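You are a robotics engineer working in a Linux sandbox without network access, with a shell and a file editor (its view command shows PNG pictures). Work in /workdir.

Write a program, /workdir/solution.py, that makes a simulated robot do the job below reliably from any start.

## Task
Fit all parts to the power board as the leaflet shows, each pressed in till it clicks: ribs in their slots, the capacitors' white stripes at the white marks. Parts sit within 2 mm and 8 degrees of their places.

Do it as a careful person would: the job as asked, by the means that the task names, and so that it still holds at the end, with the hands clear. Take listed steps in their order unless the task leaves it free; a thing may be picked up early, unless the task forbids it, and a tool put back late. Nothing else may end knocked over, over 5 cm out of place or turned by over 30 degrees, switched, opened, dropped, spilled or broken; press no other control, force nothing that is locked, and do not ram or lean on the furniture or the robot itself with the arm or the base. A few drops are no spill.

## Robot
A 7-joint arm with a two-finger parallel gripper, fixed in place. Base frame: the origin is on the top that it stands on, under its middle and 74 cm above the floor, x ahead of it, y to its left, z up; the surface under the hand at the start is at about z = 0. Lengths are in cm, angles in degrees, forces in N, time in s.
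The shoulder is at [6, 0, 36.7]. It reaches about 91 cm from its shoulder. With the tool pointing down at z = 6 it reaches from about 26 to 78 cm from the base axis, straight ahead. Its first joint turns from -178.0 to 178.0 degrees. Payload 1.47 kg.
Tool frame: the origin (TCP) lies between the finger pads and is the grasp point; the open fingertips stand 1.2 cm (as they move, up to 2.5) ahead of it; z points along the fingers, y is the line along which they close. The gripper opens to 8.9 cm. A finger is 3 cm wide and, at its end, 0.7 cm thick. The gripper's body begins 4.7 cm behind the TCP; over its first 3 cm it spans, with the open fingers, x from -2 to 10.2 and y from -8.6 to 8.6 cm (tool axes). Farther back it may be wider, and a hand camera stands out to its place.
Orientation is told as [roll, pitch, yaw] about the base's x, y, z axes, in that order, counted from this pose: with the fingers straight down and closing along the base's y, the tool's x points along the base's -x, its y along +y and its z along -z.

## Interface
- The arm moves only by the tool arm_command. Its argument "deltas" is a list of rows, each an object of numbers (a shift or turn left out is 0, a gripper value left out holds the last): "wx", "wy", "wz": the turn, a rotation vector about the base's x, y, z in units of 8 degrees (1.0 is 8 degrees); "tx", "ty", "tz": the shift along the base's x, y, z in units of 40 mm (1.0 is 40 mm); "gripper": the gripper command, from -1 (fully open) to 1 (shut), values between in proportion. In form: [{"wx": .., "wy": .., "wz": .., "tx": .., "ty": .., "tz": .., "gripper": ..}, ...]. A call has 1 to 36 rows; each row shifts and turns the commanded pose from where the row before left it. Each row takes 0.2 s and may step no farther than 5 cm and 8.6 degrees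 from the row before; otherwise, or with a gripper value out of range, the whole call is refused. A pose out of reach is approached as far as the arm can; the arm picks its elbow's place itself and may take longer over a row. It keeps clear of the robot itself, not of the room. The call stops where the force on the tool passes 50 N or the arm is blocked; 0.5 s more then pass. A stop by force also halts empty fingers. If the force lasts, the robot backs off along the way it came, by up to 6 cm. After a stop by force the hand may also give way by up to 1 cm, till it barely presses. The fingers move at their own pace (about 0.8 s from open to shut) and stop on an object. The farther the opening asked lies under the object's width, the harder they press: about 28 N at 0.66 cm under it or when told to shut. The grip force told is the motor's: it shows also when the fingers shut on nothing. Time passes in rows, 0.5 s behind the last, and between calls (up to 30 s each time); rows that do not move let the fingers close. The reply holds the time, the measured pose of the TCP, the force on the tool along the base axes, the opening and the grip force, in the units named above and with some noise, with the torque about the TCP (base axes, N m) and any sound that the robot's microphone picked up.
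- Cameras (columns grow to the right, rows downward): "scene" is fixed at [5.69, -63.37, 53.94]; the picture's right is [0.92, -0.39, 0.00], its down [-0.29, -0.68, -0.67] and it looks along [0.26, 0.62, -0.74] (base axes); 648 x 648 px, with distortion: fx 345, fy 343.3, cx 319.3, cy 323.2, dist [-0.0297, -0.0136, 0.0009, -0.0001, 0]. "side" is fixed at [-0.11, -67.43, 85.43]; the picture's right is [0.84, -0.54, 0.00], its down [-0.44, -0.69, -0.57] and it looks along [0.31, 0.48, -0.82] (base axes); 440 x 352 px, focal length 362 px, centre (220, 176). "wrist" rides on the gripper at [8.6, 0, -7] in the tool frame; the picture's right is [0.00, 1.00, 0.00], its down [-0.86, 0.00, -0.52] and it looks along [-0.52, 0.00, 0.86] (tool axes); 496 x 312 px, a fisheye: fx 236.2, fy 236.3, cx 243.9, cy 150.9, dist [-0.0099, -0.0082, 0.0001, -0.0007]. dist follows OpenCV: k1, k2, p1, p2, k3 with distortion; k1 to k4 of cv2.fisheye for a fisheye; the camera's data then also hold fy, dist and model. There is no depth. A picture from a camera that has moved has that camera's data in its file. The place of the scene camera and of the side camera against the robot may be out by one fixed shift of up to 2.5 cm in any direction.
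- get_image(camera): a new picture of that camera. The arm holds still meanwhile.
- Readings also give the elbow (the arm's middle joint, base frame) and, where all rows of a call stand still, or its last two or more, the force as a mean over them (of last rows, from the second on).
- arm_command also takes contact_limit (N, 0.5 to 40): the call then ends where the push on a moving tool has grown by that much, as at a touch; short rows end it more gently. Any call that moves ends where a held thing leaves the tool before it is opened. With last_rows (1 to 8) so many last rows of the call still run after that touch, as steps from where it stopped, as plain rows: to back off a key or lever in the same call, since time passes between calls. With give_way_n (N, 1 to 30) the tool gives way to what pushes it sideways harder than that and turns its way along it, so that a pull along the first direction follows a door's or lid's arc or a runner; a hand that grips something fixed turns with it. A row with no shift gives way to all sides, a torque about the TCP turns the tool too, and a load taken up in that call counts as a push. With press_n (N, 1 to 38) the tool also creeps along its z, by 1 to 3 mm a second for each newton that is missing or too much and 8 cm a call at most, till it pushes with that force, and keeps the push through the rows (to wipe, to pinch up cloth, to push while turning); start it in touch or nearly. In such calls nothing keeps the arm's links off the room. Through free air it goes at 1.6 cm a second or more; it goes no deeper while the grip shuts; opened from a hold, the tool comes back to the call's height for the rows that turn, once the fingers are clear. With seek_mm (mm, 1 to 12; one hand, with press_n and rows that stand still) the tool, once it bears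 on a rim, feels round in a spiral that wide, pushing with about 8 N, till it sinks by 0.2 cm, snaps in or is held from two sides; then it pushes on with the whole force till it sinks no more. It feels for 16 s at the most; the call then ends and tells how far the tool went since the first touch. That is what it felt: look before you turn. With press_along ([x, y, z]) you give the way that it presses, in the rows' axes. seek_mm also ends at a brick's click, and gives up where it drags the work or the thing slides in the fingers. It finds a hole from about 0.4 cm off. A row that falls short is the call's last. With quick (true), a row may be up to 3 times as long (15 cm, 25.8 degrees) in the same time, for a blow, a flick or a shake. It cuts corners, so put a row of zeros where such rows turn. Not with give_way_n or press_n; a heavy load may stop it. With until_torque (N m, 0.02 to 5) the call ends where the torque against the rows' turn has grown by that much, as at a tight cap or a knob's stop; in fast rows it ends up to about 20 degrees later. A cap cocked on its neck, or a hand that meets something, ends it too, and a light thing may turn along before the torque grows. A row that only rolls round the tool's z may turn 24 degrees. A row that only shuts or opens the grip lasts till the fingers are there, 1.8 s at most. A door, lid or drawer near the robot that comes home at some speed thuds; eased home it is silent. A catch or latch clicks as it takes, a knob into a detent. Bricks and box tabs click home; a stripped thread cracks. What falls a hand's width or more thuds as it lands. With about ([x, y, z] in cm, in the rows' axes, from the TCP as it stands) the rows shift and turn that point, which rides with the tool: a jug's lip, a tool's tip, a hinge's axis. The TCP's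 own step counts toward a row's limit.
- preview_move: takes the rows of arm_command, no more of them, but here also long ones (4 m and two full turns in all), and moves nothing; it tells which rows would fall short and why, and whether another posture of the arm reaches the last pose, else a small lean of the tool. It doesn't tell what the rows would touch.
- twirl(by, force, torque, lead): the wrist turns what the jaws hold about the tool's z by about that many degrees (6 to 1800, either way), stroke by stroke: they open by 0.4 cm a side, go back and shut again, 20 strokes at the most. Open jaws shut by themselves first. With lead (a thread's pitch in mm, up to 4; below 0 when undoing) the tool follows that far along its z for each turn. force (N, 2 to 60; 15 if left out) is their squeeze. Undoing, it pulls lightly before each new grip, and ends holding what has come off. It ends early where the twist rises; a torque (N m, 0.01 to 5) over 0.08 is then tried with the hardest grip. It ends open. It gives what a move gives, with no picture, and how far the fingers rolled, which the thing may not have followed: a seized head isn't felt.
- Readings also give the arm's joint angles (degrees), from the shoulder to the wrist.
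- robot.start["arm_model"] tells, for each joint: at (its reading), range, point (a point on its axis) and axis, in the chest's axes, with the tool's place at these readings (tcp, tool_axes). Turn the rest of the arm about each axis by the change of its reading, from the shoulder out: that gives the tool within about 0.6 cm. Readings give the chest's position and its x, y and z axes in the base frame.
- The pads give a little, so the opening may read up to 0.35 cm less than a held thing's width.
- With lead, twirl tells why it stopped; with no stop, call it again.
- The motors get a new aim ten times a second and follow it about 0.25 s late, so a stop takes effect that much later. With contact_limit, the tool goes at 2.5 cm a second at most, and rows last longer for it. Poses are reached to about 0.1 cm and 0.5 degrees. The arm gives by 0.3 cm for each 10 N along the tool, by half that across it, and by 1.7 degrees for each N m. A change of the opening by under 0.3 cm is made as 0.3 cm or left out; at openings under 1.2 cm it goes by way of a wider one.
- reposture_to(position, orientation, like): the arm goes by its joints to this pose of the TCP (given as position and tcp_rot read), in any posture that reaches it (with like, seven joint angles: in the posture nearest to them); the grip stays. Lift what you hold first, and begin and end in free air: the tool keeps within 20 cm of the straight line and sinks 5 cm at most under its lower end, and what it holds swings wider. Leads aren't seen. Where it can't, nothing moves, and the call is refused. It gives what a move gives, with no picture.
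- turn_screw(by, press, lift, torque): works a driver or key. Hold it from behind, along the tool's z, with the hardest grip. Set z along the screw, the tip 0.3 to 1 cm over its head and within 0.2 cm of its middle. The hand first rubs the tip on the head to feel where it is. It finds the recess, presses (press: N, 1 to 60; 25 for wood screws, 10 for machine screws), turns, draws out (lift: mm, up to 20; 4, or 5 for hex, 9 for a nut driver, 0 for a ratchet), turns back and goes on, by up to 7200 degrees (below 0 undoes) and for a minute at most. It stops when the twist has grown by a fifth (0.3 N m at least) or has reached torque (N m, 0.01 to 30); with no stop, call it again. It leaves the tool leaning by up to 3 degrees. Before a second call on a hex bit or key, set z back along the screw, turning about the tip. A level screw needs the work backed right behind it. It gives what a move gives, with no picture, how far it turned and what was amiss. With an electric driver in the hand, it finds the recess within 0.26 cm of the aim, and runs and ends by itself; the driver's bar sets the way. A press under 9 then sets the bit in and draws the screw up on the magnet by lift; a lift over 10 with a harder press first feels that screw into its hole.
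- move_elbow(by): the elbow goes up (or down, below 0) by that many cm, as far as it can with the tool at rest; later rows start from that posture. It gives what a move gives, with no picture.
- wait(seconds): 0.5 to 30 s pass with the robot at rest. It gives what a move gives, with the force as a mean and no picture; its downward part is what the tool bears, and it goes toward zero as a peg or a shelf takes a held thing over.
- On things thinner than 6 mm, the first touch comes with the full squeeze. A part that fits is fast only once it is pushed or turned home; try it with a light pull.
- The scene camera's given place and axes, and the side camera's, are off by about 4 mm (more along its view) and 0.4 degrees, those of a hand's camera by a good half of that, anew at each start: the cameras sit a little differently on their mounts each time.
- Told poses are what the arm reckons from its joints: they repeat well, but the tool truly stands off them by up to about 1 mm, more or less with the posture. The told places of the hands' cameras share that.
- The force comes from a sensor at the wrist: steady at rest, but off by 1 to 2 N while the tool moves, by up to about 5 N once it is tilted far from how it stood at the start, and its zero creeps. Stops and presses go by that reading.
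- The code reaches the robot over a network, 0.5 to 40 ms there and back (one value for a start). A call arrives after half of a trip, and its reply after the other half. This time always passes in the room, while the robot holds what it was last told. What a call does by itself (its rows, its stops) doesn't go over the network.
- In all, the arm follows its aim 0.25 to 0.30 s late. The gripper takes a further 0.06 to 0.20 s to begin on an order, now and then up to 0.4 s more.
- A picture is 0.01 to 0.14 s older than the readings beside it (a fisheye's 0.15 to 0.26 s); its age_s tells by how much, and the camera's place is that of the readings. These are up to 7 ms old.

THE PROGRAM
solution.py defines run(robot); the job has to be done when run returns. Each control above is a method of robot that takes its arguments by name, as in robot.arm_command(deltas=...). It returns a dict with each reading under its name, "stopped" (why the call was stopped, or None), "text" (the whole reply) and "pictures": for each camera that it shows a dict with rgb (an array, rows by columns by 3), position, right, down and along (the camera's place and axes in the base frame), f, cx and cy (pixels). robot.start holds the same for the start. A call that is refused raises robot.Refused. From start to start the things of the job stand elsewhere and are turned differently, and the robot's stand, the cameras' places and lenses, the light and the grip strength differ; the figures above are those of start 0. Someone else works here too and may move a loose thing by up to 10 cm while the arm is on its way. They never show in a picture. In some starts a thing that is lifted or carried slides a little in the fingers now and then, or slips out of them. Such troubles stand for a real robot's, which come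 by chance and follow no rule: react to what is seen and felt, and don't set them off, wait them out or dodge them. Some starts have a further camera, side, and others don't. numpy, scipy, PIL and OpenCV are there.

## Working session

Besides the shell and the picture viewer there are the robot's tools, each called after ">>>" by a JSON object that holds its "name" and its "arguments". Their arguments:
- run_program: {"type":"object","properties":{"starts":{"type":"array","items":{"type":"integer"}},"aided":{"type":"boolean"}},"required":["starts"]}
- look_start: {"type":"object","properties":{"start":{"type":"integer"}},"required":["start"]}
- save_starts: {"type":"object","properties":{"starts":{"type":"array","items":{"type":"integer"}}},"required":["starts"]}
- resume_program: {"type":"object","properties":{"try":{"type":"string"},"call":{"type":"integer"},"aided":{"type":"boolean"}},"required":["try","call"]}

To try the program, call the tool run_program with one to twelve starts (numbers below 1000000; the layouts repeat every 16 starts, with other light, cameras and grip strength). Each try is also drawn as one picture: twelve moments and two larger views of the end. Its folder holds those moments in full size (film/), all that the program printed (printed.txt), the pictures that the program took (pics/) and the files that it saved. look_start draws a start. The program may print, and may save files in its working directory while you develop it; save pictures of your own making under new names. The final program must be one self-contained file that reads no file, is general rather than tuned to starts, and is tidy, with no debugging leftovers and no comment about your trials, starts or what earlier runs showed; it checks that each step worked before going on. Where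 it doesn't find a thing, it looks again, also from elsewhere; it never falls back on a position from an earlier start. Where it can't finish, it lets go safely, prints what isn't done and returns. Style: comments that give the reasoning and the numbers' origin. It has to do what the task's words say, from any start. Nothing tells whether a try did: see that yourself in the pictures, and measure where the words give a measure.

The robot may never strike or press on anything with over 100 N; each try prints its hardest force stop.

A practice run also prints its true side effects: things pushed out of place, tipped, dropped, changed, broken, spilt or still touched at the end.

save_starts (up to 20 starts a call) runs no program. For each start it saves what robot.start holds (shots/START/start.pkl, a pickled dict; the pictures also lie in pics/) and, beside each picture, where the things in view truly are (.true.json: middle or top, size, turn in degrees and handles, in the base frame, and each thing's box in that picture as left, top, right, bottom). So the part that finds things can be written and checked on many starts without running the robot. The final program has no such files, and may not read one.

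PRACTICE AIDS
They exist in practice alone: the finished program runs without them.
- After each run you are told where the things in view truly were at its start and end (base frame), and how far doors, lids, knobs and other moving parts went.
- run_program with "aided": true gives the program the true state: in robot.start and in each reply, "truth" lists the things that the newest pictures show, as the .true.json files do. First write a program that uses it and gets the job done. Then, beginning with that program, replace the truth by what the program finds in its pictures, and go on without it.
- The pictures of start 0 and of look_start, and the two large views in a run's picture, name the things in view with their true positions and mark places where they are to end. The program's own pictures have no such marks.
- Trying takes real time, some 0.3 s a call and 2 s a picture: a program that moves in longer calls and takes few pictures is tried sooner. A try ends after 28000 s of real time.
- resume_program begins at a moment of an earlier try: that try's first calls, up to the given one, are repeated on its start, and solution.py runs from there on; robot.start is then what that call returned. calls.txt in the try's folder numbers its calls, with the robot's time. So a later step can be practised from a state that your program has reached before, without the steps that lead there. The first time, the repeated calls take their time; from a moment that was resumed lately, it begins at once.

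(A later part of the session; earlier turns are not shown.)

```bash
cd /workdir/dev; cat src/00_head.py src/10_models.py
```

```text
"""Fit the fifteen parts to the power board, in the leaflet's order.

Everything is found by laying solid models over the hand camera's pictures. A part that
lies on its side is taken with a leaning hand, stood up, and taken anew from above; then
it is set into its socket by sight and touch and pressed till it clicks.
Lengths are in cm, angles in degrees, forces in N. A pose is a 4 x 4 matrix.
"""
import functools
import itertools

import cv2
import numpy as np
from scipy import ndimage
from scipy.spatial.transform import Rotation

X, Y, Z = np.eye(3)
DOWN = np.diag([-1.0, 1.0, -1.0])       # the tool's axes at roll = pitch = yaw = 0


class Trouble(Exception):
    """A step didn't work out; the caller looks again and tries another way."""


class Moved(Trouble):
    """A thing isn't where it was last seen."""


# ---------------------------------------------------------------------------- poses

def turn(axis, degrees):
    """The rotation matrix about a unit axis."""
    return cv2.Rodrigues(np.radians(degrees) * np.asarray(axis, float))[0]


def pose(at=(0, 0, 0), rotation=None, yaw=0.0):
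    T = np.eye(4)
    T[:3, :3] = turn(Z, yaw) if rotation is None else rotation
    T[:3, 3] = at
    return T


def inverse(T):
    return pose(-T[:3, :3].T @ T[:3, 3], T[:3, :3].T)


def carry(T, points):
    return np.asarray(points, float) @ T[:3, :3].T + T[:3, 3]


def shifted(T, by):
    return pose(T[:3, 3] + by, T[:3, :3])


def nudged(T, step):
    """T shifted by step[:3] and turned about its own origin by step[3:] (radians)."""
    return pose(T[:3, 3] + step[:3], cv2.Rodrigues(np.asarray(step[3:], float))[0] @ T[:3, :3])


def offset(A, B):
    """The step that nudges B to A."""
    return np.r_[A[:3, 3] - B[:3, 3], Rotation.from_matrix(A[:3, :3] @ B[:3, :3].T).as_rotvec()]


def apart(A, B):
    """Distance and angle between two poses."""
    step = offset(A, B)
    return np.linalg.norm(step[:3]), np.degrees(np.linalg.norm(step[3:]))


def unit(v):
    return v / np.maximum(np.linalg.norm(v, axis=-1, keepdims=True), 1e-9)


def heading(v):
    return np.degrees(np.arctan2(v[1], v[0]))


def between(a, b):
    """The angle between two directions."""
    return np.degrees(np.arccos(np.clip(np.sum(unit(a) * unit(b), -1), -1, 1)))


def lean(v):
    return between(v, Z)


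def across(a, b):
    """The distance between two places, as seen from above."""
    return np.linalg.norm(np.subtract(a, b)[..., :2], axis=-1)


def levelled(T):
    return pose(T[:3, 3] * [1, 1, 0], yaw=heading(T[:3, 0]))


CORNERS = np.array(list(itertools.product((-1.0, 1.0), repeat=3)))
QUARTER_TURNS = np.round(Rotation.create_group("O").as_matrix())    # the 24 of a cube


# --------------------------------------------------------------------------- models
# The sizes were measured in close pictures of the things. Colours are as the camera
# shows them on a face turned to the light, in a picture where the table reads TABLE.

TABLE = np.array([120.0, 134.0, 152.0])
BLACK, WHITE, METAL = (50, 50, 54), (225, 225, 222), (175, 178, 184)
GREY, NEST, RESIST, COPPER = (150, 153, 168), (122, 124, 138), (45, 100, 65), (180, 110, 50)
BLUE, GREEN, RED = (45, 70, 170), (70, 170, 85), (175, 48, 52)
ORANGE, YELLOW = (225, 115, 42), (215, 190, 45)


class Solid:
    """A box or, with a bore, a tube round its own z (a cylinder if the bore is 0)."""

    def __init__(self, T, half, colour, bore=None):
        self.T, self.half, self.colour, self.bore = T, np.array(half, float), colour, bore
        self.turned = not np.allclose(T[:3, :3], np.eye(3))

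    def placed(self, T):
        return Solid(T @ self.T, self.half, self.colour, self.bore)

    def hit(self, origin, rays):
        """For rays (3 x ...) from an origin: how far each goes, and which face it meets."""
        o = [origin[k] - self.T[k, 3] for k in range(3)]
        if self.turned:
            R = self.T[:3, :3].astype(np.float32)
            o = [sum(R[j, k] * o[j] for j in range(3)) for k in range(3)]
            rays = np.tensordot(R.T, rays, 1)
        o = [np.float32(v) for v in o]
        half = self.half.astype(np.float32)
        near, far = [], []
        for k in (range(3) if self.bore is None else (2,)):
            per = 1 / (rays[k] + np.float32(1e-12))
            mid, span = -o[k] * per, half[k] * np.abs(per)
            near.append(mid - span)
            far.append(mid + span)
        if self.bore is None:
            t = np.maximum(np.maximum(near[0], near[1]), near[2])
            met = t < np.minimum(np.minimum(far[0], far[1]), far[2])
            face = np.where(t == near[2], 2, t == near[1])
        else:
            flat = rays[0] ** 2 + rays[1] ** 2 + np.float32(1e-12)
            mid = -(o[0] * rays[0] + o[1] * rays[1]) / flat
            miss = (o[0] * rays[1] - o[1] * rays[0]) ** 2 / flat     # squared, from the axis
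            if np.all(flat < 1e-9):
                mid, miss = near[0], o[0] ** 2 + o[1] ** 2
            outer = np.sqrt(np.maximum(half[0] ** 2 - miss, 0) / flat)
            inner = np.sqrt(np.maximum(np.float32(self.bore) ** 2 - miss, 0) / flat)
            t = np.maximum(near[0], mid - outer)
            in_bore = np.abs(t - mid) < inner
            face = np.where(in_bore, 1, 2 * (t == near[0]))
            t = np.where(in_bore, mid + inner, t)
            met = t < np.minimum(far[0], mid + outer)
        return np.where(met & (t > 0), t, np.float32(np.inf)), face


def box(x, y, z, colour):
    """A box; each extent is a pair (from, to) or half a width about 0."""
    low, high = np.array([(-e, e) if np.isscalar(e) else e for e in (x, y, z)], float).T
    return Solid(pose((low + high) / 2), np.abs(high - low) / 2, colour)


def tube(x, y, z, radius, colour, bore=0.0):
    return Solid(pose((x, y, (z[0] + z[1]) / 2)), (radius, radius, (z[1] - z[0]) / 2), colour, bore)


def moved(solids, T):
    return [s.placed(T) for s in solids]


def skin(solids, spacing):
    """Points all over the outside of the solids' boxes."""
    points = []
    for s in solids:
        grid = np.array(list(itertools.product(*[np.linspace(-1, 1, int(2 * h / spacing) + 2) for h in s.half])))
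        grid = grid[np.abs(grid).max(1) > 0.999]
        if s.bore is not None:
            grid[:, :2] /= np.maximum(np.hypot(grid[:, :1], grid[:, 1:2]), 1)
        points.append(carry(s.T, grid * s.half))
    return np.vstack(points)


class Model:
    """Solids, with a number and a colour for each one's three faces."""

    def __init__(self, solids):
        self.solids = solids
        self.corners = np.array([carry(s.T, CORNERS * s.half) for s in solids])
        self.faces = np.arange(3 * len(solids)).reshape(-1, 3)
        self.colours = np.repeat([s.colour for s in solids], 3, axis=0).astype(np.float32)


BANDS = 4       # a lying capacitor's side has so many shades, from its flank to its crest


class Kind(Model):
    """A kind of part. Its origin is its middle (ribs aside), z is up and a rib is at +y.

    half: half its size. hue: the colour that gives it away, that of its first solid, whose
    middle is core. foot: half the size of what goes into a socket, and how deep it goes.
    rib: the rib's x. twofold: it fits either way round.
    """

    def __init__(self, name, half, hue, solids, foot, rib=None, twofold=False):
        super().__init__(solids)
        self.name, self.half, self.hue, self.core = name, np.array(half, float), hue, solids[0].T[:3, 3]
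        self.points = skin(solids, 0.8)
        self.foot, self.depth, self.rib, self.twofold = foot[:2], foot[2], rib, twofold
        # On so small a thing, faces of one colour that look the same way are equally bright.
        sorts = [(solid.colour, solid.bore is None) for solid in solids]
        self.faces = self.faces[[sorts.index(sort) for sort in sorts]]
        self.colours = np.vstack([self.colours, [self.colours[0]] * BANDS])


def capacitor_solids():
    """The sleeve, the lid, the stripe with its tab over the rim and three dashes, and two pins."""
    return [tube(0, 0, (-2.1, 2.42), 1.46, BLUE), tube(0, 0, (-2.1, 2.49), 1.38, BLUE),
            tube(0, 0, (2.4, 2.5), 1.15, METAL),
            box(0.53, (-1.48, -1.3), (-1.95, 2.47), WHITE), box(0.47, (-1.45, -0.85), (2.4, 2.52), WHITE),
            *[box(0.08, (-1.49, -1.4), (z - 0.28, z + 0.28), BLACK) for z in (-0.95, 0.23, 1.41)],
            *[box(0.09, (y - 0.08, y + 0.08), (-2.5, -2.1), METAL) for y in (-0.5, 0.5)]]


def choke_solids():
    ring = [tube(0, 0, (-0.42, 0.42), 1.72, COPPER, bore=0.84), tube(0, 0, (-0.7, 0.7), 1.6, COPPER, bore=0.8)]
    pins = [box((x - 0.08, x + 0.08), (y - 0.08, y + 0.08), (-2.4, -1.97), METAL)
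            for x in (-1.33, 1.33) for y in (-0.41, 0.41)]
    return [*moved(ring, pose((0, 0, 0.6), turn(X, 90))), box(1.88, 1.0, (-1.97, -1.11), BLACK), *pins]


def relay_solids():
    """The case, the rib, four blades, and the lettering on top as three pale strips."""
    blades = [box((x - 0.31, x + 0.31), (y - 0.05, y + 0.05), (-1.9, -0.98), METAL)
              for x in (-0.81, 0.81) for y in (-0.6, 0.6)]
    words = [box(x, y, (1.8, 1.87), (135, 135, 137))
             for x, y in ((0.7, (0.05, 0.38)), ((-1, -0.14), (-0.45, -0.12)), ((0.14, 1), (-0.45, -0.12)))]
    return [box(1.39, 1.19, (-0.98, 1.86), BLACK), box(0.18, (1.1, 1.42), (-0.96, 1.79), WHITE), *blades, *words]


def card_solids(colour):
    """The card, its plug, the chip on its front and the rib on the plug's back."""
    return [box(2.57, 0.1, (-1.07, 2.3), colour), box(2.2, 0.35, (-2.3, -1.07), BLACK),
            box(0.95, (-0.4, 0), (-0.47, 0.73), BLACK), box((-1.35, -1.05), (0.35, 0.55), (-2.3, -1.15), GREY)]


def fuse_solids(colour):
    return [box(1.44, 0.4, (-0.46, 1.7), colour),
            *[box((x - 0.4, x + 0.4), 0.04, (-1.7, -0.46), METAL) for x in (-0.8, 0.8)]]


def terminal_solids(ways):
    """A terminal block has a sunk screw on top and a wire hole in front for each way, 1 apart."""
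    solids = [box(0.5 * ways + 0.11, 0.62, 1.48, GREEN), box(0.17, (0.62, 0.85), (-1.42, 1.32), GREEN)]
    for x in np.arange(ways) - (ways - 1) / 2:
        solids += [tube(x, 0, (1.4, 1.51), 0.27, METAL), tube(x, 0, (1.4, 1.49), 0.33, BLACK),
                   box((x - 0.29, x + 0.29), (-0.63, -0.5), (0.08, 0.84), BLACK)]
    return solids


CAPACITOR = Kind("capacitor", (1.5, 1.5, 2.5), "blue", capacitor_solids(), (1.5, 1.5, 1.33))
CHOKE = Kind("ring choke", (1.9, 1.0, 2.4), "copper", choke_solids(), (1.9, 1.0, 1.07), twofold=True)
RELAY = Kind("relay", (1.4, 1.2, 1.9), "black", relay_solids(), (1.4, 1.2, 1.65), rib=0.0)
CONTROL, DRIVER = (Kind(name, (2.6, 0.35, 2.3), hue, card_solids(colour), (2.2, 0.35, 0.9), rib=-1.2)
                   for name, hue, colour in (("control card", "blue", BLUE), ("driver card", "red", RED)))
FUSE_20, FUSE_40 = (Kind(name, (1.45, 0.4, 1.7), hue, fuse_solids(colour), (1.45, 0.4, 1.86), twofold=True)
                    for name, hue, colour in (("yellow fuse", "yellow", YELLOW), ("orange fuse", "copper", ORANGE)))
SHORT, LONG = (Kind(name, (0.5 * ways + 0.12, 0.65, 1.5), "green", terminal_solids(ways),
                    (0.5 * ways + 0.12, 0.65, 1.08), rib=0.0)
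               for name, ways in (("short terminal block", 2), ("long terminal block", 3)))
CARDS, FUSES, TERMINALS = (CONTROL, DRIVER), (FUSE_20, FUSE_40), (SHORT, LONG)
KINDS = (CAPACITOR, CHOKE, RELAY, CONTROL, DRIVER, FUSE_20, FUSE_40, SHORT, LONG)
HUES = sorted({kind.hue for kind in KINDS}) + ["pure green"]


class Socket:
    """A socket of the board or a nest of a kitting block; floor is its pose in their frame.

    Its walls are 0.2 thick and leave 0.08 of play each side.
    """

    def __init__(self, kind, floor, colour, fitted=True):
        self.kind, self.floor = kind, floor
        self.seat = floor @ pose((0, 0, kind.half[2]))      # the pose of a part that is home
        (a, b), z = np.add(kind.foot, 0.08), (0, kind.depth)
        if kind is CAPACITOR:
            solids = [tube(0, 0, z, a + 0.27, colour, bore=a - 0.02)]
            hull, shade = tube(0, 0, z, a + 0.27, colour), tube(0, 0, (0, 0.02), a, colour)
            marks = [box(0.48, (-1.87, -1.61), (0, z[1] + 0.02), WHITE), box(0.5, (-2.46, -1.94), 0.01, WHITE)]
        else:
            backs = [a] if kind.rib is None else [(-a, kind.rib - 0.21), (kind.rib + 0.21, a)]
            solids = [box((s * a, s * (a + 0.2)), b + 0.2, z, colour) for s in (-1, 1)]
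            solids += [box(a, (-b - 0.2, -b), z, colour)] + [box(x, (b, b + 0.2), z, colour) for x in backs]
            hull, shade = box(a + 0.2, b + 0.2, z, colour), box(a, b, 0.02, colour)
            marks = [box(a, b, 0.02, BLACK)]
            marks += [box((x - 0.25, x + 0.25), 0.1, 0.05, METAL) for x in (-0.46 * a, 0.46 * a)]
        self.solids = moved(solids + (marks if fitted else [shade]), floor)
        self.hull = hull.placed(floor)


class Fixture(Model):
    """The board or a kitting block. Its origin is on the table, under its middle."""

    def __init__(self, name, frame, sockets):
        super().__init__(frame + [solid for socket in sockets for solid in socket.solids])
        self.name, self.frame, self.sockets = name, frame, sockets
        self.hull = frame + [socket.hull for socket in sockets]


def on_board(kind, x, y, colour):
    return Socket(kind, pose((x, y, 2.4)), colour)


def on_block(kind, x, y, yaw=0):
    return Socket(kind, pose((x, y, 0.9), yaw=yaw), NEST, fitted=False)


# The board as the leaflet draws it, capacitors at the back, its sockets in the leaflet's order.
BOARD = Fixture("board", [box(13.4, 8.1, (0, 0.6), METAL), box(12, 7.3, (2.2, 2.4), RESIST),
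                          box((-12.95, -11.5), 8.1, (2.2, 2.64), METAL), box((11.5, 12.95), 8.1, (2.2, 2.64), METAL)],
                [*[on_board(CAPACITOR, x, 4.8, BLACK) for x in (-9.2, -5.0, -0.8, 3.4)],
                 on_board(CHOKE, 8.6, 4.8, WHITE),
                 on_board(RELAY, -8.8, -0.2, BLACK), on_board(RELAY, -4.4, -0.2, BLACK),
                 on_board(CONTROL, 1.4, -0.2, WHITE), on_board(DRIVER, 8.0, -0.2, WHITE),
                 on_board(FUSE_20, -4.4, -3.2, BLACK), on_board(FUSE_40, -9.2, -3.2, BLACK),
                 on_board(FUSE_40, -9.2, -5.9, BLACK), on_board(FUSE_40, -4.4, -5.9, BLACK),
                 on_board(SHORT, 2.2, -4.4, GREEN), on_board(LONG, 8.0, -4.4, GREEN)])
PLATE = box(6.6, 9.2, (0, 0.9), GREY)
RING_BLOCK = Fixture("block with the ring nests", [PLATE],
                     [*[on_block(CAPACITOR, x, y) for x, y in ((-4.2, 6.2), (0, 6.2), (4.2, 6.2), (-4.2, 0))],
                      on_block(CHOKE, 2.15, 0), on_block(RELAY, -2.95, -5.95), on_block(RELAY, 2.95, -5.95, 90)])
CARD_BLOCK = Fixture("block with the cards", [PLATE],
                     [on_block(DRIVER, -3.2, 6.2), on_block(CONTROL, 3.2, 6.2), on_block(FUSE_20, 3.2, 1.9),
                      *[on_block(FUSE_40, x, y) for x, y in ((-3.2, 1.9), (-3.2, -2.2), (3.2, -2.2))],
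                      on_block(LONG, -3.2, -6.4), on_block(SHORT, 3.2, -6.4)])
```

```bash
cd /workdir/dev; cat src/30_arm.py; cat lg.py; cat xlog.py
```

```text
# ------------------------------------------------------------------------------ arm

WIDEST = 8.88
CAMERA = pose((8.6, 0, -7), np.array([[0, 1, 0], [-0.8568, 0, -0.5156], [-0.5156, 0, 0.8568]]).T)


def tip_reach(opening):
    """How far the fingertips stand ahead of the TCP: they swing on links (from pictures)."""
    return np.interp(opening, (0, 1.3, 2.2, 3.1, 4.4, 6.7, WIDEST), (2.43, 2.53, 2.53, 2.48, 2.37, 1.96, 1.23))


def finger_solids(inner, outer):
    """The space that the fingers sweep between two openings, in the tool frame."""
    tip = max(tip_reach(inner), tip_reach(outer))
    return [box(1.5, (s * inner / 2, s * (outer / 2 + thick)), (tip - back, tip - front), BLACK)
            for s in (-1, 1) for thick, front, back in ((0.68, 0, 1.7), (1.3, 1.7, 4.2))]


def bulk_solids(opening):
    """The four links and the body's front; then body, wrist and camera (from the scene camera)."""
    links = [box(1.6, (s * opening / 2, s * (opening / 2 + out)), z, BLACK)
             for s in (-1, 1) for out, z in ((2.6, (-3.4, -1.5)), (4.2, (-7.5, -3.4)))]
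    return [*links, box(2.5, 5.5, (-8, -4.7), WHITE), box(3.7, 5.2, (-18, -8), WHITE), box(3.7, 3.7, (-26, -18), WHITE),
            box((-5.4, -2.5), 1.7, (-12.5, -8), BLACK), box((3.7, 8), 1, (-13, -8.5), BLACK),
            box(1.6, 1.6, (-2.6, 0.3), BLACK).placed(CAMERA)]


def carry_all(poses, points):
    """Points (n x 3) under each of many poses (m x 4 x 4)."""
    return points @ np.swapaxes(poses[:, :3, :3], 1, 2) + poses[:, None, :3, 3]


@functools.lru_cache(maxsize=None)
def hand_points(inner, outer):
    return skin(finger_solids(inner, outer), 0.6), skin(bulk_solids(outer), 2.0)


class Room:
    """A map of the height of everything: of solids, and of ground that is a coarser such map.
    What is clear of it can also go straight up."""

    CELL, SPAN = 0.15, 105

    def __init__(self, solids, ground=np.zeros((1, 1))):
        size = round(2 * self.SPAN / self.CELL)
        self.maps = {0: cv2.resize(np.float32(ground), (size, size), interpolation=cv2.INTER_NEAREST)}
        for solid in solids:
            i, j = self.cells(carry(solid.T, CORNERS * solid.half))
            window = np.s_[i.min():i.max() + 1, j.min():j.max() + 1]
            x, y = (np.mgrid[window] + 0.5) * self.CELL - self.SPAN
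            drop, _ = solid.hit((x, y, 200.0), np.float32(-Z).reshape(3, 1, 1))
            np.maximum(self.maps[0][window], 200 - drop, out=self.maps[0][window])

    def cells(self, points):
        return [np.clip(((points[..., k] + self.SPAN) / self.CELL).astype(int), 0, len(self.maps[0]) - 1)
                for k in (0, 1)]

    def height(self, points, within=0.0):
        """The greatest height within that distance of each point."""
        n = int(round(within / self.CELL))
        if n not in self.maps:
            self.maps[n] = cv2.dilate(self.maps[0], np.ones((2 * n + 1, 2 * n + 1), np.uint8))
        return self.maps[n][tuple(self.cells(points))]

    def clear(self, poses, points, beside, below):
        placed = carry_all(poses, points)
        return np.all(placed[..., 2] >= self.height(placed, beside) + below, 1)

    def takes_hand(self, tools, inner, outer, margin):
        """Which tool poses keep the fingers a margin off everything, and the rest further."""
        fingers, bulk = hand_points(round(inner, 1), round(outer, 1))
        ok = self.clear(tools, fingers, margin, max(0.17, 0.7 * margin))
        ok[ok] = self.clear(tools[ok], bulk, 0.45 + margin, 0.35 + margin)
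        return ok

    def takes_arm(self, joints):
        """joints: the places of the seven joints, for many postures. A link's radius is 5.5; the
        forearm's end is thicker, and it shifts with the elbow, whose place the robot picks."""
        share = np.linspace(0, 1, 6)[:, None, None, None]
        ends = joints[:, [3, 4, 6]]
        along = ends[:, :2] * share + ends[:, 1:] * (1 - share)
        links = np.all(along[..., 2] >= self.height(along, 5.5) + 6.5, (0, 2))
        return links & (ends[:, 1, 2] >= self.height(ends[:, 1], 7) + 9)


def turns(axis, degrees):
    return Rotation.from_rotvec(np.radians(degrees)[..., None] * axis).as_matrix()


class Chain:
    """The arm's kinematics. Stretched upright, its joints turn about z, y, z, y, z, y, z."""

    def __init__(self, start):
        model, chest = start["arm_model"], pose(start["chest position"], np.array(start["chest axes"]).T)
        self.zero = np.array(model["at"])
        self.points = carry(chest, model["point"])
        self.axes = unit(np.array(model["axis"]) @ chest[:3, :3].T)
        self.tool = chest @ pose(model["tcp"], Rotation.from_matrix(np.array(model["tool_axes"]).T).as_matrix())
        tools, joints = self.forward(np.zeros((1, 7)))
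        self.upright, (self.shoulder, elbow, wrist) = tools[0], joints[0, [1, 3, 4]]
        self.upper, self.fore, self.hand = elbow - self.shoulder, wrist - elbow, tools[0, :3, 3] - wrist
        # Ten degrees inside the ranges; further where the arm would be straight or fold on itself.
        self.low, self.high = np.array(model["range"]).T + [[10], [-10]]
        self.low[3], self.high[3], self.low[4], self.high[4] = 32, 153, -140, 140

    def forward(self, postures):
        """The tool's pose and the joints' places for each posture."""
        T, joints = np.tile(np.eye(4), (len(postures), 1, 1)), []
        for point, axis, angle in zip(self.points, self.axes, (postures - self.zero).T):
            joints.append(carry_all(T, point[None])[:, 0])
            T[:, :3, :3] = T[:, :3, :3] @ turns(axis, angle)
            T[:, :3, 3] = joints[-1] - T[:, :3, :3] @ point
        return T @ self.tool, np.stack(joints, 1)

    def postures(self, tool, step=4.0):
        """All postures that reach a pose, for the last joint taken in steps.

        That joint fixes the wrist's place, whose distance fixes the elbow's bend; the
        forearm must then be square to the sixth axis, which leaves two solutions.
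        """
        q7 = np.tile(np.arange(self.low[6], self.high[6], step), 2)
        R6 = tool[:3, :3] @ self.upright[:3, :3].T @ turns(Z, -q7)
        span = tool[:3, 3] - R6 @ self.hand - self.shoulder
        a, b = np.linalg.norm(self.upper), np.linalg.norm(self.fore)
        bend = (np.sum(span ** 2, 1) - a * a - b * b) / (2 * a * b)
        q4 = np.degrees(np.arccos(np.clip(bend, -1, 1))) + heading(self.upper[::-2]) - heading(self.fore[::-2])
        local = turns(Y, -q4) @ self.upper + self.fore
        span6 = np.einsum("nji,nj->ni", R6, span)
        ratio = local[:, 2] / np.hypot(span6[:, 0], span6[:, 2])
        branch = np.repeat([1, -1], len(q7) // 2)
        q6 = np.degrees(branch * np.arccos(np.clip(ratio, -1, 1)) - np.arctan2(span6[:, 0], span6[:, 2]))
        R5 = R6 @ turns(Y, -q6)
        span5 = np.einsum("nji,nj->ni", R5, span)
        q5 = heading(local.T) - heading(span5.T)
        R3 = R5 @ turns(Z, -q5) @ turns(Y, -q4)
        q1, q3 = np.degrees(np.arctan2(R3[:, 1, 2], R3[:, 0, 2])), np.degrees(np.arctan2(R3[:, 2, 1], -R3[:, 2, 0]))
        q = np.stack([q1, lean(R3[:, :, 2]), q3, q4, q5, q6, q7], 1)
        q = np.stack([q, q * [1, -1, 1, 1, 1, 1, 1] + [180, 0, 180, 0, 0, 0, 0]])       # the shoulder's two ways
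        q = (q + 180) % 360 - 180
        # An arm that is wound round the back of its base can only come back past the pole.
        plain = (np.abs(q[..., 2]) < 120) & (np.abs(q[..., 0] - heading(span.T)) < 150)
        return q[plain & (np.abs(bend) < 1) & (np.abs(ratio) < 1) & np.all((q >= self.low) & (q <= self.high), -1)]

    def best(self, tool, room, near=None, step=4.0):
        """The easiest posture for a pose and its cost, or (None, inf)."""
        q = self.postures(tool, step)
        if not len(q):
            return None, np.inf
        joints = self.forward(q)[1]
        cost = np.where(room.takes_arm(joints), np.sum((q[:, [2, 4]] / [90, 90]) ** 2, 1), np.inf)
        cost += 3 * (room.height(joints[:, 3], 11) > joints[:, 3, 2])       # the elbow needs room to move, too
        cost += np.sum(((q[:, [3, 5, 6]] - [95, 45, 0]) / [60, 100, 165]) ** 4, 1)
        # Keep the elbow from behind the base, and leave it some bend in hand to lift the tool.
        cost += np.maximum(-25 - q[:, 1], 0) / 15 + np.maximum(np.abs(q[:, 3] - 93) - 53, 0) / 7
        if near is not None:
            cost += np.abs(q - near).max(1) / 100
        return q[cost.argmin()] if np.isfinite(cost.min()) else None, cost.min()


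def line(A, B, pace=4.5, swing=8.0):
    """Poses from after A to B, a row apart."""
    distance, angle = apart(B, A)
    n = max(1, int(np.ceil(max(distance / pace, angle / swing))))
    return np.array([nudged(A, offset(B, A) * k / n) for k in range(1, n + 1)])


class Arm:
    """Moves the hand. aim: the commanded pose. load: points of what it holds (tool frame).
    clicks: how many the microphone has heard. zero: what the force sensor reads in free air."""

    def __init__(self, robot):
        self.robot, self.chain = robot, Chain(robot.start)
        self.opening, self.load, self.clicks, self.dice = WIDEST, None, 0, np.random.default_rng(0)
        self.note(robot.start)
        self.aim, self.zero = self.tool, self.force

    def note(self, reply):
        turned = Rotation.from_euler("xyz", reply["tcp_rot"], degrees=True).as_matrix()
        self.tool, self.joints = pose(reply["position"], turned @ DOWN), np.array(reply["joint angles"])
        self.width = reply["gripper_width"]
        self.force = np.array(reply.get("mean force", reply["contact_force"]))
        self.clicks += any(row.startswith("heard") and ("snap" in row or "click" in row)
                           for row in reply["text"].splitlines())
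        self.stopped, self.short = reply["stopped"], "out of reach" in reply["text"]

    def follow(self, poses, rest=0, **options):
        """Go through poses a row each, then rest for some rows; tells why it was stopped."""
        grip = float(np.clip(1 - 2 * self.opening / WIDEST, -1, 1))
        steps = [offset(B, A) / np.repeat([4, np.radians(8)], 3) for A, B in zip([self.aim, *poses], poses)]
        rows = [dict(zip(("tx", "ty", "tz", "wx", "wy", "wz"), map(float, step)), gripper=grip) for step in steps]
        rows += [{"gripper": grip}] * rest
        for first in range(0, len(rows), 36):
            self.note(self.robot.arm_command(deltas=rows[first:first + 36], **options))
            due = [self.aim, *poses[:first + 36]][-1]
            if self.short and not self.stopped and np.any(np.greater(apart(self.tool, due), (0.3, 1.5))):
                self.stopped = "the arm falls short"
            if self.stopped:
                break
        self.aim = self.tool if self.stopped or "press_n" in options else due
        return self.stopped

    def glide(self, target, pace=4.5, **options):
        return self.follow(line(self.aim, target, pace), **options)

    def settle(self, target):
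        """Correct what is off by more than the arm's own steps allow (0.12 cm, 0.5 degrees)."""
        for _ in range(3):
            error = offset(self.tool, target)
            off = np.abs(error) > np.repeat([0.085, np.radians(0.45)], 3)
            if not off.any():
                break
            self.aim = nudged(target, np.where(off, error, offset(self.aim, target)))
            self.must(self.glide(target, rest=1))

    def set_opening(self, opening):
        self.opening = min(opening, WIDEST)
        self.follow([], rest=1)

    def press(self, force, **options):
        """Push down gently, giving way sideways so that a part can follow its socket."""
        force = float(np.clip(self.zero[2] + force, 1, 38))
        return self.follow([], rest=6, press_n=force, press_along=[0, 0, -1], give_way_n=1, **options)

    def bear_down(self, force, lowest):
        """Push straight down till a click, or up to a force, or till the tool is as low as that.

        The arm gives by 1 cm for 13 N and creeps outward by half as much, which would tip a
        part over. So it goes in steps that allow for this, each making good the last one's
        drift and yielding by 1 cm for 30 N from the side. If it sinks under 22 N or more
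        without a click, the fingers are sliding down what they hold and would strike the socket.
        """
        start, before, clicks = self.tool, self.tool, self.clicks
        down = -Z - 0.5 * unit((start[:3, 3] - self.chain.shoulder) * [1, 1, 0])
        for _ in range(20):
            felt, sunk, before = self.force - self.zero, (before - self.tool)[2, 3], self.tool
            sliding = self.load is not None and felt[2] > 22 and sunk > 0.2
            if self.clicks > clicks or felt[2] > force or self.tool[2, 3] < lowest or sliding:
                break
            step = offset(start, self.tool) * [0.7, 0.7, 0, 0.7, 0.7, 0.7]
            step[:3] += felt * [0.7, 0.7, 0] / 30 + down * np.clip((force - felt[2]) / 25, 0.15, 0.4)
            if self.follow([nudged(self.aim, step)], rest=2):
                break
        self.glide(self.tool, pace=1.0, rest=1)

    @staticmethod
    def must(stopped):
        if stopped:
            raise Trouble(stopped)

    def free(self, tools, room, margin):
        widths = (self.width, self.width) if self.load is not None else sorted((self.width, self.opening))
        ok = room.takes_hand(tools, *widths, margin)
        return ok.all() and (self.load is None or room.clear(tools, self.load, margin, margin).all())

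    def climb(self, tool, posture, room):
        """The way up from a pose: (clearance of hand and load, pose, posture) every 2 cm.
        Where the arm would fold or stretch too far it also leads outward or inward."""
        points = np.vstack([*hand_points(2.0, 2.0)] + ([] if self.load is None else [self.load]))
        way = [(carry(tool, points)[:, 2].min(), tool, posture)]
        while way[-1][0] < 30:
            clearance, tool, posture = way[-1]
            easier = unit((tool[:3, 3] - self.chain.shoulder) * [1, 1, 0]) * np.sign(posture[3] - 90)
            for aside in (0, 1, 2.5, 4):
                higher = shifted(tool, 2 * Z + aside * easier)
                reached = self.nearest(higher, posture, 35)
                if reached is not None and (not aside or self.free(line(tool, higher, 1.0), room, 0.15)):
                    way.append((clearance + 2, higher, reached))
                    break
            else:
                break
        return way

    def travel(self, target, room, lifts=4):
        """Go to a pose: up, across as low as is safe (what slips out falls less far), down."""
        goal, _ = self.chain.best(target, room, self.joints, step=1.0)
        if goal is None:
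            raise Trouble("out of reach")
        ways = self.climb(self.aim, self.joints, room), self.climb(target, goal, room)
        for height in (1.5, 3.5, 6.5, 9.5, 14, 20, 30):
            up, down = (way[:1 + sum(step[0] < height for step in way)] for way in ways)
            (_, start, first), (_, end, last) = up[-1], down[-1]
< truncated lines 284-297 >
... sink, rest=1))
                if lifts:
                    return self.travel(target, room, lifts - 1)
                break
        if not lifts or ways[0][-1][0] >= 30:
            raise Trouble("no free way")
        # Near the ends of its joints the robot may still find a way up that climb doesn't.
        self.glide(shifted(self.tool, 4 * Z), pace=1.0, rest=1)
        self.aim = self.tool
        return self.travel(target, room, lifts - 1)

    def nearest(self, tool, posture, within):
        """The posture that rows would lead to from a given one, if one is within so many degrees."""
        q = self.chain.postures(tool, step=1.0)
        change = np.linalg.norm(q - posture, axis=1)
        return q[change.argmin()] if len(q) and change.min() < within else None

    def sweep(self, first, last):
        return self.chain.forward(np.linspace(first, last, int(np.abs(last - first).max() / 2) + 2))

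    def passes(self, first, last, room, margin=1.2, berth=3.5):
        """The robot may end in a posture 20 degrees off the one asked for, which moves the middle
        of a swing of over 40 degrees by 1 cm or more: there it needs a wider berth."""
        tools, joints = self.sweep(first, last)
        middle = tools[len(tools) // 4:-len(tools) // 4] if np.abs(last - first).max() > 40 else tools[:0]
        return room.takes_arm(joints).all() and self.free(tools, room, margin) and self.free(middle, room, berth)

    def route(self, first, last, room, tries):
        """Postures to pass on a free way. Where the tool would dip or swing wide on the direct
        one, some are tried at random beside it, the nearest first."""
        if self.passes(first, last, room):
            return [last]
        if not (self.passes(first, first, room) and self.passes(last, last, room)):
            return None
        for spread in np.linspace(5, 45, 300)[:tries]:
            shares = np.sort(self.dice.uniform(0.1, 0.9, (1 + (spread > 12), 1)), 0)
            aside = spread * self.dice.normal(size=7) * [0.5, 1, 0.5, 1, 0.5, 1, 0.3]
            stops = [first, *np.clip(first + shares * (last - first) + aside, self.chain.low, self.chain.high), last]
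            if all(self.passes(a, b, room) for a, b in zip(stops, stops[1:])):
                return stops[1:]
        return None

    def low_route(self, first, last, room):
        """Postures to pass with a load, in short stages and as low as is free, so that it neither falls
        far nor flies if it slips out. The hand turns as on the direct way, but goes evenly round the base."""
        direct = np.linspace(first, last, int(np.abs(last - first).max() / 15) + 2)
        tools, foot = self.chain.forward(direct)[0], self.chain.shoulder * [1, 1, 0]
        out = tools[:, :3, 3] - foot
        polar = np.c_[across(out, 0), np.unwrap(heading(out.T), period=360), out[:, 2]]
        stops = [first]
        for n, (radius, azimuth, height) in enumerate(np.linspace(polar[0], polar[-1], len(direct))[1:-1], 1):
            for rise, wider in itertools.product(np.arange(0, 12, 1.5), (0, 4, -4, 8)):
                place = foot + turn(Z, azimuth) @ (radius + wider, 0, height + rise)
                posture = self.nearest(pose(place, tools[n, :3, :3]), (direct[n] + stops[-1]) / 2, 60)
                if posture is not None and self.passes(stops[-1], posture, room):
                    if n < len(direct) - 2 or self.passes(posture, last, room):
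                        stops.append(posture)
                        break
            else:
                return None
        return stops[1:] + [last] if self.passes(stops[-1], last, room) else None

    def swing(self, posture, room, depth=0):
        """Go by the joints; in halves where the robot would find the tool's way too curved. The arm
        picks its elbow's place itself, so the way is checked anew; tells whether it was still free."""
        if not self.passes(self.joints, posture, room, 0.9, 0.9):
            return False
        tools, _ = self.sweep(self.joints, posture)
        places = tools[:, :3, 3]
        astray = np.linalg.norm(places - np.linspace(places[0], places[-1], len(places)), axis=1).max()
        if depth >= 3 or astray < 15 and places[:, 2].min() > min(places[0, 2], places[-1, 2]) - 3:
            angles = Rotation.from_matrix(tools[-1, :3, :3] @ DOWN).as_euler("xyz", degrees=True)
            try:
                self.note(self.robot.reposture_to(position=places[-1].tolist(), orientation=angles.tolist(),
                                                  like=posture.tolist()))
                self.aim = self.tool if self.stopped else tools[-1]
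                self.must(self.stopped)
                return True
            except self.robot.Refused as refusal:
                if depth >= 3:
                    raise Trouble(str(refusal)) from refusal
        return self.swing((self.joints + posture) / 2, room, depth + 1) and self.swing(posture, room, depth + 1)
from t_util import *
from fake import Fake
KN={k.name:k for k in KINDS}
_c={}
def L(run):
    if run not in _c: _c[run]=pickle.load(open('/workdir/runs/%s/log.pkl'%run,'rb'))
    return _c[run]
def view(run,n,mount=None):
    tag,p,reply,truth,st=L(run)[n]; p=dict(p); p['rgb']=cv2.imdecode(p['rgb'],1)
    v=View(p,st['mount'] if mount is None else mount,st['gain']); w=reply['gripper_width']
    v.hand=moved(finger_solids(w,w)+bulk_solids(w)[:5],st['tool']); v.tag,v.truth,v.st,v.reply,v.n=tag,truth,st,reply,n
    return v
_r=None
def bench(run,n):
    st=L(run)[n][4]; r=Fake(0,st['joints']); a=Arm(r); e=Eye(a); b=Bench(a,e); e.gain,e.mount=st['gain'],st['mount']
    a.tool=a.aim=st['tool']; a.width=L(run)[n][2]['gripper_width']
    b.places={f:st['places'][f.name] for f in(BOARD,RING_BLOCK,CARD_BLOCK) if f.name in st['places']}
    b.leaflets=[Solid(T,s.half,s.colour) for T,s in zip(st['leaflets'],LEAFLET*2)]; b.wall=[Solid(st['wall'],(110,4,45),WHITE)] if len(st['wall']) else []
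    for name,T,sure,so in st['parts']:
        p=Part(KN[name],T,sure); p.socket=None if so is None else BOARD.sockets[so]; b.parts.append(p)
    for h,pl,s,real in st['blobs']:
        x=Blob(h,pl,s); x.real=real; b.blobs.append(x)
    t=[np.pad(x,(len(PLAN)-len(x))//2) for x in pickle.load(open('/workdir/runs/%s/table.pkl'%run,'rb'))]
    b.bare,b.table=t[:2]; b.clutter=t[2] if len(t)>2 else np.zeros(PLAN.shape[:2])
    return b
def near(v,kind,T):
    c=[t for t in v.truth if t['name']==kind.name]
    return min(c,key=lambda t:np.linalg.norm(T[:3,3]-t['centre'])) if c else None
def mid(kind,T): return carry(T,(0,.1*(kind.rib is not None),0))
def trueT(v,kind,T):
    "T with the true centre (and true yaw if upright)"
    t=near(v,kind,T); R=T[:3,:3]
    if t['tilt']<=1:
        y=t['yaw']
        if kind.twofold and abs((heading(T[:3,0])-y+180)%360-180)>90: y+=180
        R=turn(Z,y)
    return pose(np.array(t['centre'])-R@(0,.1*(kind.rib is not None),0),R)
def crop(v,c,r=60,sc=3):
    u,w=v.project(c).astype(int); im=cv2.copyMakeBorder(v.image.clip(0,255).astype(np.uint8),r,r,r,r,0)[max(w,0):max(w,0)+2*r,max(u,0):max(u,0)+2*r,::-1]
    return cv2.resize(im,None,fx=sc,fy=sc,interpolation=cv2.INTER_CUBIC)
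def M(ims,cols=2,sc=1): mont(ims,'/workdir/v/m.png',cols,sc)
import pickle, time, traceback, sys, builtins
np.set_printoptions(suppress=True,precision=2,linewidth=250)
LOG=[]; ST={'reply':{},'job':None,'truth':[],'t0':time.time(),'f':None}
def desc(T): return '%s%s'%(np.round(T[:3,3],2),np.round(Rotation.from_matrix(T[:3,:3]).as_euler('xyz',degrees=True),1))
def say(*a): builtins.print('%4.0f'%ST['reply'].get('time_s',0),*a,file=ST['f'],flush=True)
def print(*a): say('!!',*a); ST['bad']=ST.get('bad',0)+1
_note=Arm.note
def note(self,reply):
    ST['reply']={k:v for k,v in reply.items() if k not in('pictures','truth')}; _note(self,reply)
    h=[l for l in reply['text'].splitlines() if l.startswith('heard')]
    if h and ST['f']: say('   ',h[0])
    if ST['f'] and reply['stopped'] and 'force on the tool has grown' not in reply['stopped'] and not any(w in reply['stopped'] for w in ('sank','felt','spiral','changed by as much')): say('   STOP',reply['stopped'][:110],'/'.join(f.name for f in traceback.extract_stack()[-9:-1] if f.name!='g'))
Arm.note=note
def state():
    j=ST['job']; b=j.bench; h=j.hand
    return dict(places={f.name:T for f,T in b.places.items()},parts=[(p.kind.name,p.T.copy(),p.sure,p.socket and BOARD.sockets.index(p.socket)) for p in b.parts],
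      blobs=[(x.hue,x.place,x.strength,x.real) for x in b.blobs],held=h.part and h.part.kind.name,hold=h.hold,mount=b.eye.mount,gain=b.eye.gain,leaflets=[s.T for s in b.leaflets],wall=b.wall and b.wall[0].T,tool=j.arm.tool,joints=j.arm.joints)
def _logged(self):
    o=self.arm.robot.get_image(camera="wrist"); p=o["pictures"]["wrist"]; ST['truth']=o.get('truth',[])
    names=[f.name for f in traceback.extract_stack()[-8:-1] if f.name!='g']
    q=dict(p); q['rgb']=cv2.imencode('.png',p['rgb'])[1]
    LOG.append(('/'.join(names),q,ST['reply'],ST['truth'],state()))
    view=View(p,self.mount,self.gain); w=self.arm.width
    view.hand=moved(finger_solids(w,w)+bulk_solids(w)[:5],self.arm.tool); view.n=len(LOG)-1
    return view
Eye.snap=_logged
def terr(kind,T,axes=np.eye(3)):
    c=[t for t in ST['truth'] if t['name']==kind.name]
    if not c: return ''
    tr=min(c,key=lambda t:np.linalg.norm(T[:3,3]-t['centre'])); mid=carry(T,(0,.1*(kind.rib is not None),0))
    ya=(heading(T[:3,0])-tr['yaw']+180)%360-180
    if kind.twofold: ya=(ya+90)%180-90
    return 'ERR%s tilt %.0f/%d yaw %.0f'%((mid-tr['centre'])@axes,lean(T[:3,2]),tr['tilt'],ya)
def wrap(cls,name,before=None,after=None):
    f=getattr(cls,name)
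    def g(self,*a,**k):
        s=before(self,*a,**k) if before else None
        r=f(self,*a,**k)
        if after: after(self,r,s,*a,**k)
        return r
    setattr(cls,name,g)
REF=False
def intool(h,first=False):
    c=[t for t in ST['truth'] if t['name']==h.part.kind.name]
    if not c: return ''
    T=h.arm.tool@h.hold; tr=min(c,key=lambda t:np.linalg.norm(T[:3,3]-t['centre'])); p=carry(inverse(h.arm.tool),tr['centre'])
    if first: ST['p0']=p
    d=p-ST['p0']
    return 'SLID%s'%d if np.linalg.norm(d)>.3 else ''
def dm(m):
    t0,t1=m.part.T@m.G,m.goal.T@m.G
    return '%s at %s cost %.1f w %.1f mg %.2f lean %.0f->%.0f %s %s'%(m.part.kind.name,m.part.T[:3,3].round(0),m.cost,m.width,m.margin,lean(-t0[:3,2]),lean(-t1[:3,2]),m.goal.fixture.name[-10:] if m.goal.fixture else 'table%s'%m.goal.T[:2,3].round(0),'FINAL' if m.goal.final else 'up' if m.goal.T[2,2]>.9 else 'lying')
wrap(Hand,'grasp',lambda s,m:say('TAKE',dm(m)),lambda s,r,b,m:(REF and s.eye.snap(),say('  took w %.2f grip %.0f'%(s.arm.width,ST['reply']['grip_force']))))
wrap(Hand,'last_look',None,lambda s,r,b,p:say('  hover #%d moved %s'%(len(LOG)-1,r),terr(p.kind,shifted(p.T,r))))
wrap(Hand,'slide',lambda s,x:say('SLIDE',desc(x.first),x.last[:3,3],x.opening),lambda s,r,_,x:say('  slid to',s.arm.tool[:3,3]))
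FITLOG=[]
_align=align
def align(*a,**k):
    f=_align(*a,**k); FITLOG.append(f); del FITLOG[:-8]; return f
def _ch(s,r,b,v):
    f=min(FITLOG[:4],key=lambda f:f.left); t=FITLOG[4]
    say('  hold #%d sh %.2f e %.2f tip %.0f gain %.2f d %s'%(v.n,f.share,f.edges,apart(t.T,s.arm.tool@b)[1],t.left/max(f.left,1e-6),(offset(s.hold,b)*[1,1,1,57,57,57])[[0,2,4]]),terr(s.part.kind,s.arm.tool@s.hold),'SLID' if s.doubt else '')
wrap(Hand,'check_hold',lambda s,v:(FITLOG.clear(),s.hold)[1],_ch)
def _cs(s,r,b,v,g): say('  socket d %s e %.2f'%(r[:2,3]-g.T[:2,3],max(f.edges for f in FITLOG[-2:])))
wrap(Hand,'check_socket',None,_cs)
def off():
    h=ST['job'].hand; a=h.arm
    return 'f %s off %s'%((a.force-a.zero).round(0),(a.tool@h.hold)[:3,3]-ST['T'][:3,3] if h.part else a.tool[:3,3])
def _ap(s,r,b,g): ST['T']=r; say('  touch',off(),'' if 'force on' in (s.arm.stopped or '') else (s.arm.stopped or 'no stop')[:60])
wrap(Hand,'approach',None,_ap)
def _pr(s,r,b,force,**k):
    if force>1: say('  seek %d'%k['seek_mm'] if k else '  press',off(),(r or 'None')[17:45])
wrap(Arm,'press',None,_pr)
_fo=Arm.follow
def follow(self,*a,**k):
    r=_fo(self,*a,**k)
    if ST.get('bear') is not None: ST['bear'].append((self.force-self.zero,self.tool))
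    return r
Arm.follow=follow
def _b0(s,*a): ST['bear']=[]; return s.tool
def _b1(s,r,b,force,low):
    tr,ST['bear']=ST['bear'],None
    say('  bear','' if ST['job'].hand.part else 'TIP',' '.join('%.0f@%.2f'%(f[2],T[2,3]-low) for f,T in tr),'side N %.0f drift %.2f rot %.1f'%(max(np.hypot(*f[:2]) for f,T in tr),max(across(T[:3,3],b[:3,3]) for f,T in tr),max(apart(T,b)[1] for f,T in tr)))
wrap(Arm,'bear_down',_b0,_b1)
wrap(Hand,'let_go',lambda s:s.part and say('  let go at',(s.arm.tool@s.hold)[:3,3],'f',s.arm.force.round(0)))
def _ex(s,r,b,place,rad):
    say('EXAMINE',np.round(place),'#%d-%d'%(b,len(LOG)-1),' | '.join('%s%s %s'%(p.kind.name[:5],'' if p.sure else '?',terr(p.kind,p.T)) for p in s.loose() if across(p.T[:3,3],place)<3),[(x.hue[:3],round(float(x.strength),2)) for x in s.blobs if x.real and across(x.place,place)<8])
wrap(Bench,'examine',lambda s,p,r:len(LOG),_ex)
wrap(Bench,'read_stripe',None,lambda s,r,b,p:say('  stripe #%d turned %.1f'%(len(LOG)-1,apart(r,p.T)[1]),terr(p.kind,r)))
def _sv(s,r,b): say('SURVEY #%d'%len(LOG),'mount',desc(s.eye.mount),[desc(T) for T in s.places.values()],'leaf',[desc(x.T) for x in s.leaflets[1::2]],[p.kind.name[:3]+'?'*(not p.sure) for p in s.loose()],'real %.0f'%(time.time()-ST['t0']))
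wrap(Bench,'survey',None,_sv); wrap(Bench,'search',None,_sv)
wrap(Hand,'press_home',None,lambda s,r,b,p:say('  press_home',p.kind.name,r))
def _in(s,r,b):
    for p in s.bench.parts:
        if p.socket: say('FINAL',p.kind.name,terr(p.kind,s.bench.places[BOARD]@p.socket.seat))
wrap(Job,'inspect',None,_in)
def _fill(s,r,b,*a):
    if len(LOG)>800 or ST['reply']['time_s']>3600: raise RuntimeError('too long')
wrap(Job,'examine',None,_fill)
wrap(Job,'fill',lambda s,so:say('SOCKET',BOARD.sockets.index(so),so.kind.name,'real %.0f'%(time.time()-ST['t0'])))
_init=Job.__init__
def init(s,robot): _init(s,robot); ST['job']=s
Job.__init__=init
_run=run
def run(robot):
    ST['f']=open('log.txt','w'); ST['t0']=time.time()
    try: _run(robot)
    except BaseException: say(traceback.format_exc()[-1500:]); builtins.print('CRASH')
    finally:
        j=ST['job']
        m='END fitted %d troubles %d sim %.0f real %.0f'%(sum(bool(p.socket) for p in j.bench.parts),ST.get('bad',0)-1,ST['reply']['time_s'],time.time()-ST['t0']); say(m); builtins.print(m)
        pickle.dump(LOG,open('log.pkl','wb')); pickle.dump((j.bench.bare,j.bench.table,j.bench.clutter),open('table.pkl','wb'))
_fl=Job.fill
def _fill2(s,so):
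    try: return _fl(s,so)
    except Trouble as t:
        print('GIVEN UP',t); s.empty_hand(); ST.setdefault('gave',[]).append(so); return Part(FUSE_20,pose(),False)
Job.fill=_fill2

_es=Job.empty_sockets
Job.empty_sockets=lambda s:[so for so in _es(s) if so not in ST.get('gave',[])]
```

```bash
cd /workdir; ls runs | tail -12; grep -n "TAKE\|!!\|CHAOS\|SLIDE" runs/032_start100/log.txt | tail -60 | cut -c1-170
```

```text
029_start112
029_start113
029_start114
030_start113
030_start114
031_start114
032_start100
032_start104
032_start108
032_start110
032_start113
032_start114
5: 124 TAKE capacitor at [ 59. -33.   3.] cost 0.9 w 2.9 mg 0.60 lean 0->0 board FINAL
19: 189 TAKE capacitor at [ 55. -39.   3.] cost 1.0 w 2.9 mg 0.60 lean 0->0 board FINAL
23: 206 !! capacitor: the held thing left the tool; the commanded pose is now the measured one
26: 220 TAKE capacitor at [ 51. -38.   4.] cost 5.6 w 2.9 mg 0.60 lean 13->30 ring nests up
35: 291 TAKE capacitor at [ 59. -39.   3.] cost 1.1 w 2.9 mg 0.60 lean 0->0 board FINAL
48: 355 TAKE capacitor at [ 68. -45.   1.] cost 10.8 w 2.9 mg 0.60 lean 15->15 table[51. -9.] lying
55: 404 TAKE capacitor at [51. -9.  1.] cost 7.9 w 2.9 mg 0.40 lean 45->45 ring nests up
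64: 465 TAKE capacitor at [ 55. -39.   3.] cost 0.9 w 2.9 mg 0.60 lean 0->0 board FINAL
77: 523 TAKE capacitor at [ 47. -41.   2.] cost 11.8 w 4.6 mg 0.60 lean 0->0 table[51. -9.] lying
84: 565 TAKE capacitor at [51. -9.  1.] cost 7.9 w 2.9 mg 0.40 lean 45->45 ring nests up
94: 631 TAKE capacitor at [ 51. -39.   3.] cost 1.2 w 2.9 mg 0.60 lean 8->0 board FINAL
107: 696 TAKE ring choke at [ 39. -18.   1.] cost 10.7 w 3.4 mg 0.25 lean 49->45 table[51. -9.] up
113: 743 TAKE ring choke at [51. -9.  2.] cost 0.9 w 1.4 mg 0.60 lean 0->0 board FINAL
125: 795 TAKE relay at [ 46. -18.   1.] cost 8.7 w 2.8 mg 0.60 lean 60->30 table[51. -9.] up
131: 831 TAKE relay at [51. -9.  2.] cost 1.0 w 2.8 mg 0.60 lean 0->0 board FINAL
134: 846 CHAOS DROP relay [ 39.59 -36.85  12.23]
135: 848 !! relay: dropped on purpose
139: 888 TAKE relay at [ 69. -33.   1.] cost 7.9 w 2.8 mg 0.60 lean 45->45 table[ 52. -10.] up
145: 918 TAKE relay at [ 52. -10.   2.] cost 1.0 w 2.8 mg 0.60 lean 0->0 board FINAL
171:1486 !! No close look: can't get a view
173:1511 !! relay: it's nowhere to be seen
190:1999 !! relay: it's nowhere to be seen
207:2411 !! relay: it's nowhere to be seen
215:2548 TAKE relay at [ 27. -32.   5.] cost 13.7 w 2.4 mg 0.60 lean 35->30 table[ 49. -16.] lying
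222:2594 TAKE relay at [ 49. -16.   1.] cost 8.0 w 2.6 mg 0.40 lean 60->30 table[ 49. -16.] up
228:2625 TAKE relay at [ 49. -16.   2.] cost 2.0 w 2.8 mg 0.60 lean 0->0 board FINAL
240:2674 TAKE control card at [ -1. -41.   3.] cost 1.4 w 0.2 mg 0.60 lean 0->0 board FINAL
252:2704 TAKE driver card at [  5. -43.   3.] cost 1.6 w 0.2 mg 0.60 lean 0->0 board FINAL
264:2743 TAKE yellow fuse at [  1. -37.   3.] cost 2.6 w 0.8 mg 0.60 lean 0->0 board FINAL
267:2765 CHAOS DROP yellow fuse [ 33.2  -34.85  10.24]
268:2767 !! yellow fuse: dropped on purpose
272:2821 !! yellow fuse: the fingers can't get at it
274:2864 !! yellow fuse: the fingers can't get at it
276:2903 !! yellow fuse: the fingers can't get at it
278:2942 !! yellow fuse: the fingers can't get at it
279:2942 !! GIVEN UP the yellow fuse can't be fitted
281:2948 TAKE orange fuse at [  7. -39.   3.] cost 2.2 w 0.8 mg 0.60 lean 0->0 board FINAL
284:2968 CHAOS DROP orange fuse [ 37.3  -31.47  11.48]
285:2970 !! orange fuse: dropped on purpose
288:3022 TAKE orange fuse at [ 39. -31.   5.] cost 10.8 w 2.9 mg 0.40 lean 0->0 table[ 49. -16.] lying
294:3045 TAKE orange fuse at [  8. -35.   3.] cost 3.0 w 0.8 mg 0.60 lean 0->0 board FINAL
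305:3081 TAKE orange fuse at [  2. -33.   3.] cost 2.8 w 0.8 mg 0.60 lean 0->0 board FINAL
308:3103 CHAOS DROP orange fuse [ 43.39 -29.29  10.61]
309:3105 !! orange fuse: dropped on purpose
313:3133 TAKE orange fuse at [ 49. -16.   0.] cost 10.4 w 2.9 mg 0.40 lean 0->0 table[ 49. -16.] lying
320:3166 TAKE orange fuse at [ 49. -16.   0.] cost 10.4 w 2.9 mg 0.40 lean 0->0 table[ 49. -16.] lying
327:3198 TAKE orange fuse at [ 49. -16.   0.] cost 10.4 w 2.9 mg 0.40 lean 0->0 table[ 49. -16.] lying
334:3235 TAKE orange fuse at [ 49. -16.   0.] cost 10.4 w 2.9 mg 0.40 lean 0->0 table[ 49. -16.] lying
341:3266 TAKE orange fuse at [ 49. -16.   0.] cost 10.4 w 2.9 mg 0.40 lean 0->0 table[ 49. -16.] lying
348:3303 TAKE orange fuse at [ 49. -16.   0.] cost 10.4 w 2.9 mg 0.40 lean 0->0 table[ 49. -16.] lying
355:3334 TAKE orange fuse at [ 49. -16.   0.] cost 10.4 w 2.9 mg 0.40 lean 0->0 table[ 49. -16.] lying
362:3371 TAKE orange fuse at [ 49. -16.   0.] cost 10.4 w 2.9 mg 0.40 lean 0->0 table[ 49. -16.] lying
369:3402 TAKE orange fuse at [ 49. -16.   0.] cost 10.4 w 2.9 mg 0.40 lean 0->0 table[ 49. -16.] lying
376:3438 TAKE orange fuse at [ 49. -16.   0.] cost 10.4 w 2.9 mg 0.40 lean 0->0 table[ 49. -16.] lying
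383:3469 TAKE orange fuse at [ 49. -16.   0.] cost 10.4 w 2.9 mg 0.40 lean 0->0 table[ 49. -16.] lying
390:3505 TAKE orange fuse at [ 49. -16.   0.] cost 10.8 w 2.9 mg 0.60 lean 0->0 table[ 49. -16.] lying
397:3537 TAKE orange fuse at [ 49. -16.   0.] cost 10.8 w 2.9 mg 0.60 lean 0->0 table[ 49. -16.] lying
404:3574 TAKE orange fuse at [ 49. -16.   0.] cost 10.4 w 2.9 mg 0.40 lean 0->0 table[ 49. -16.] lying
```

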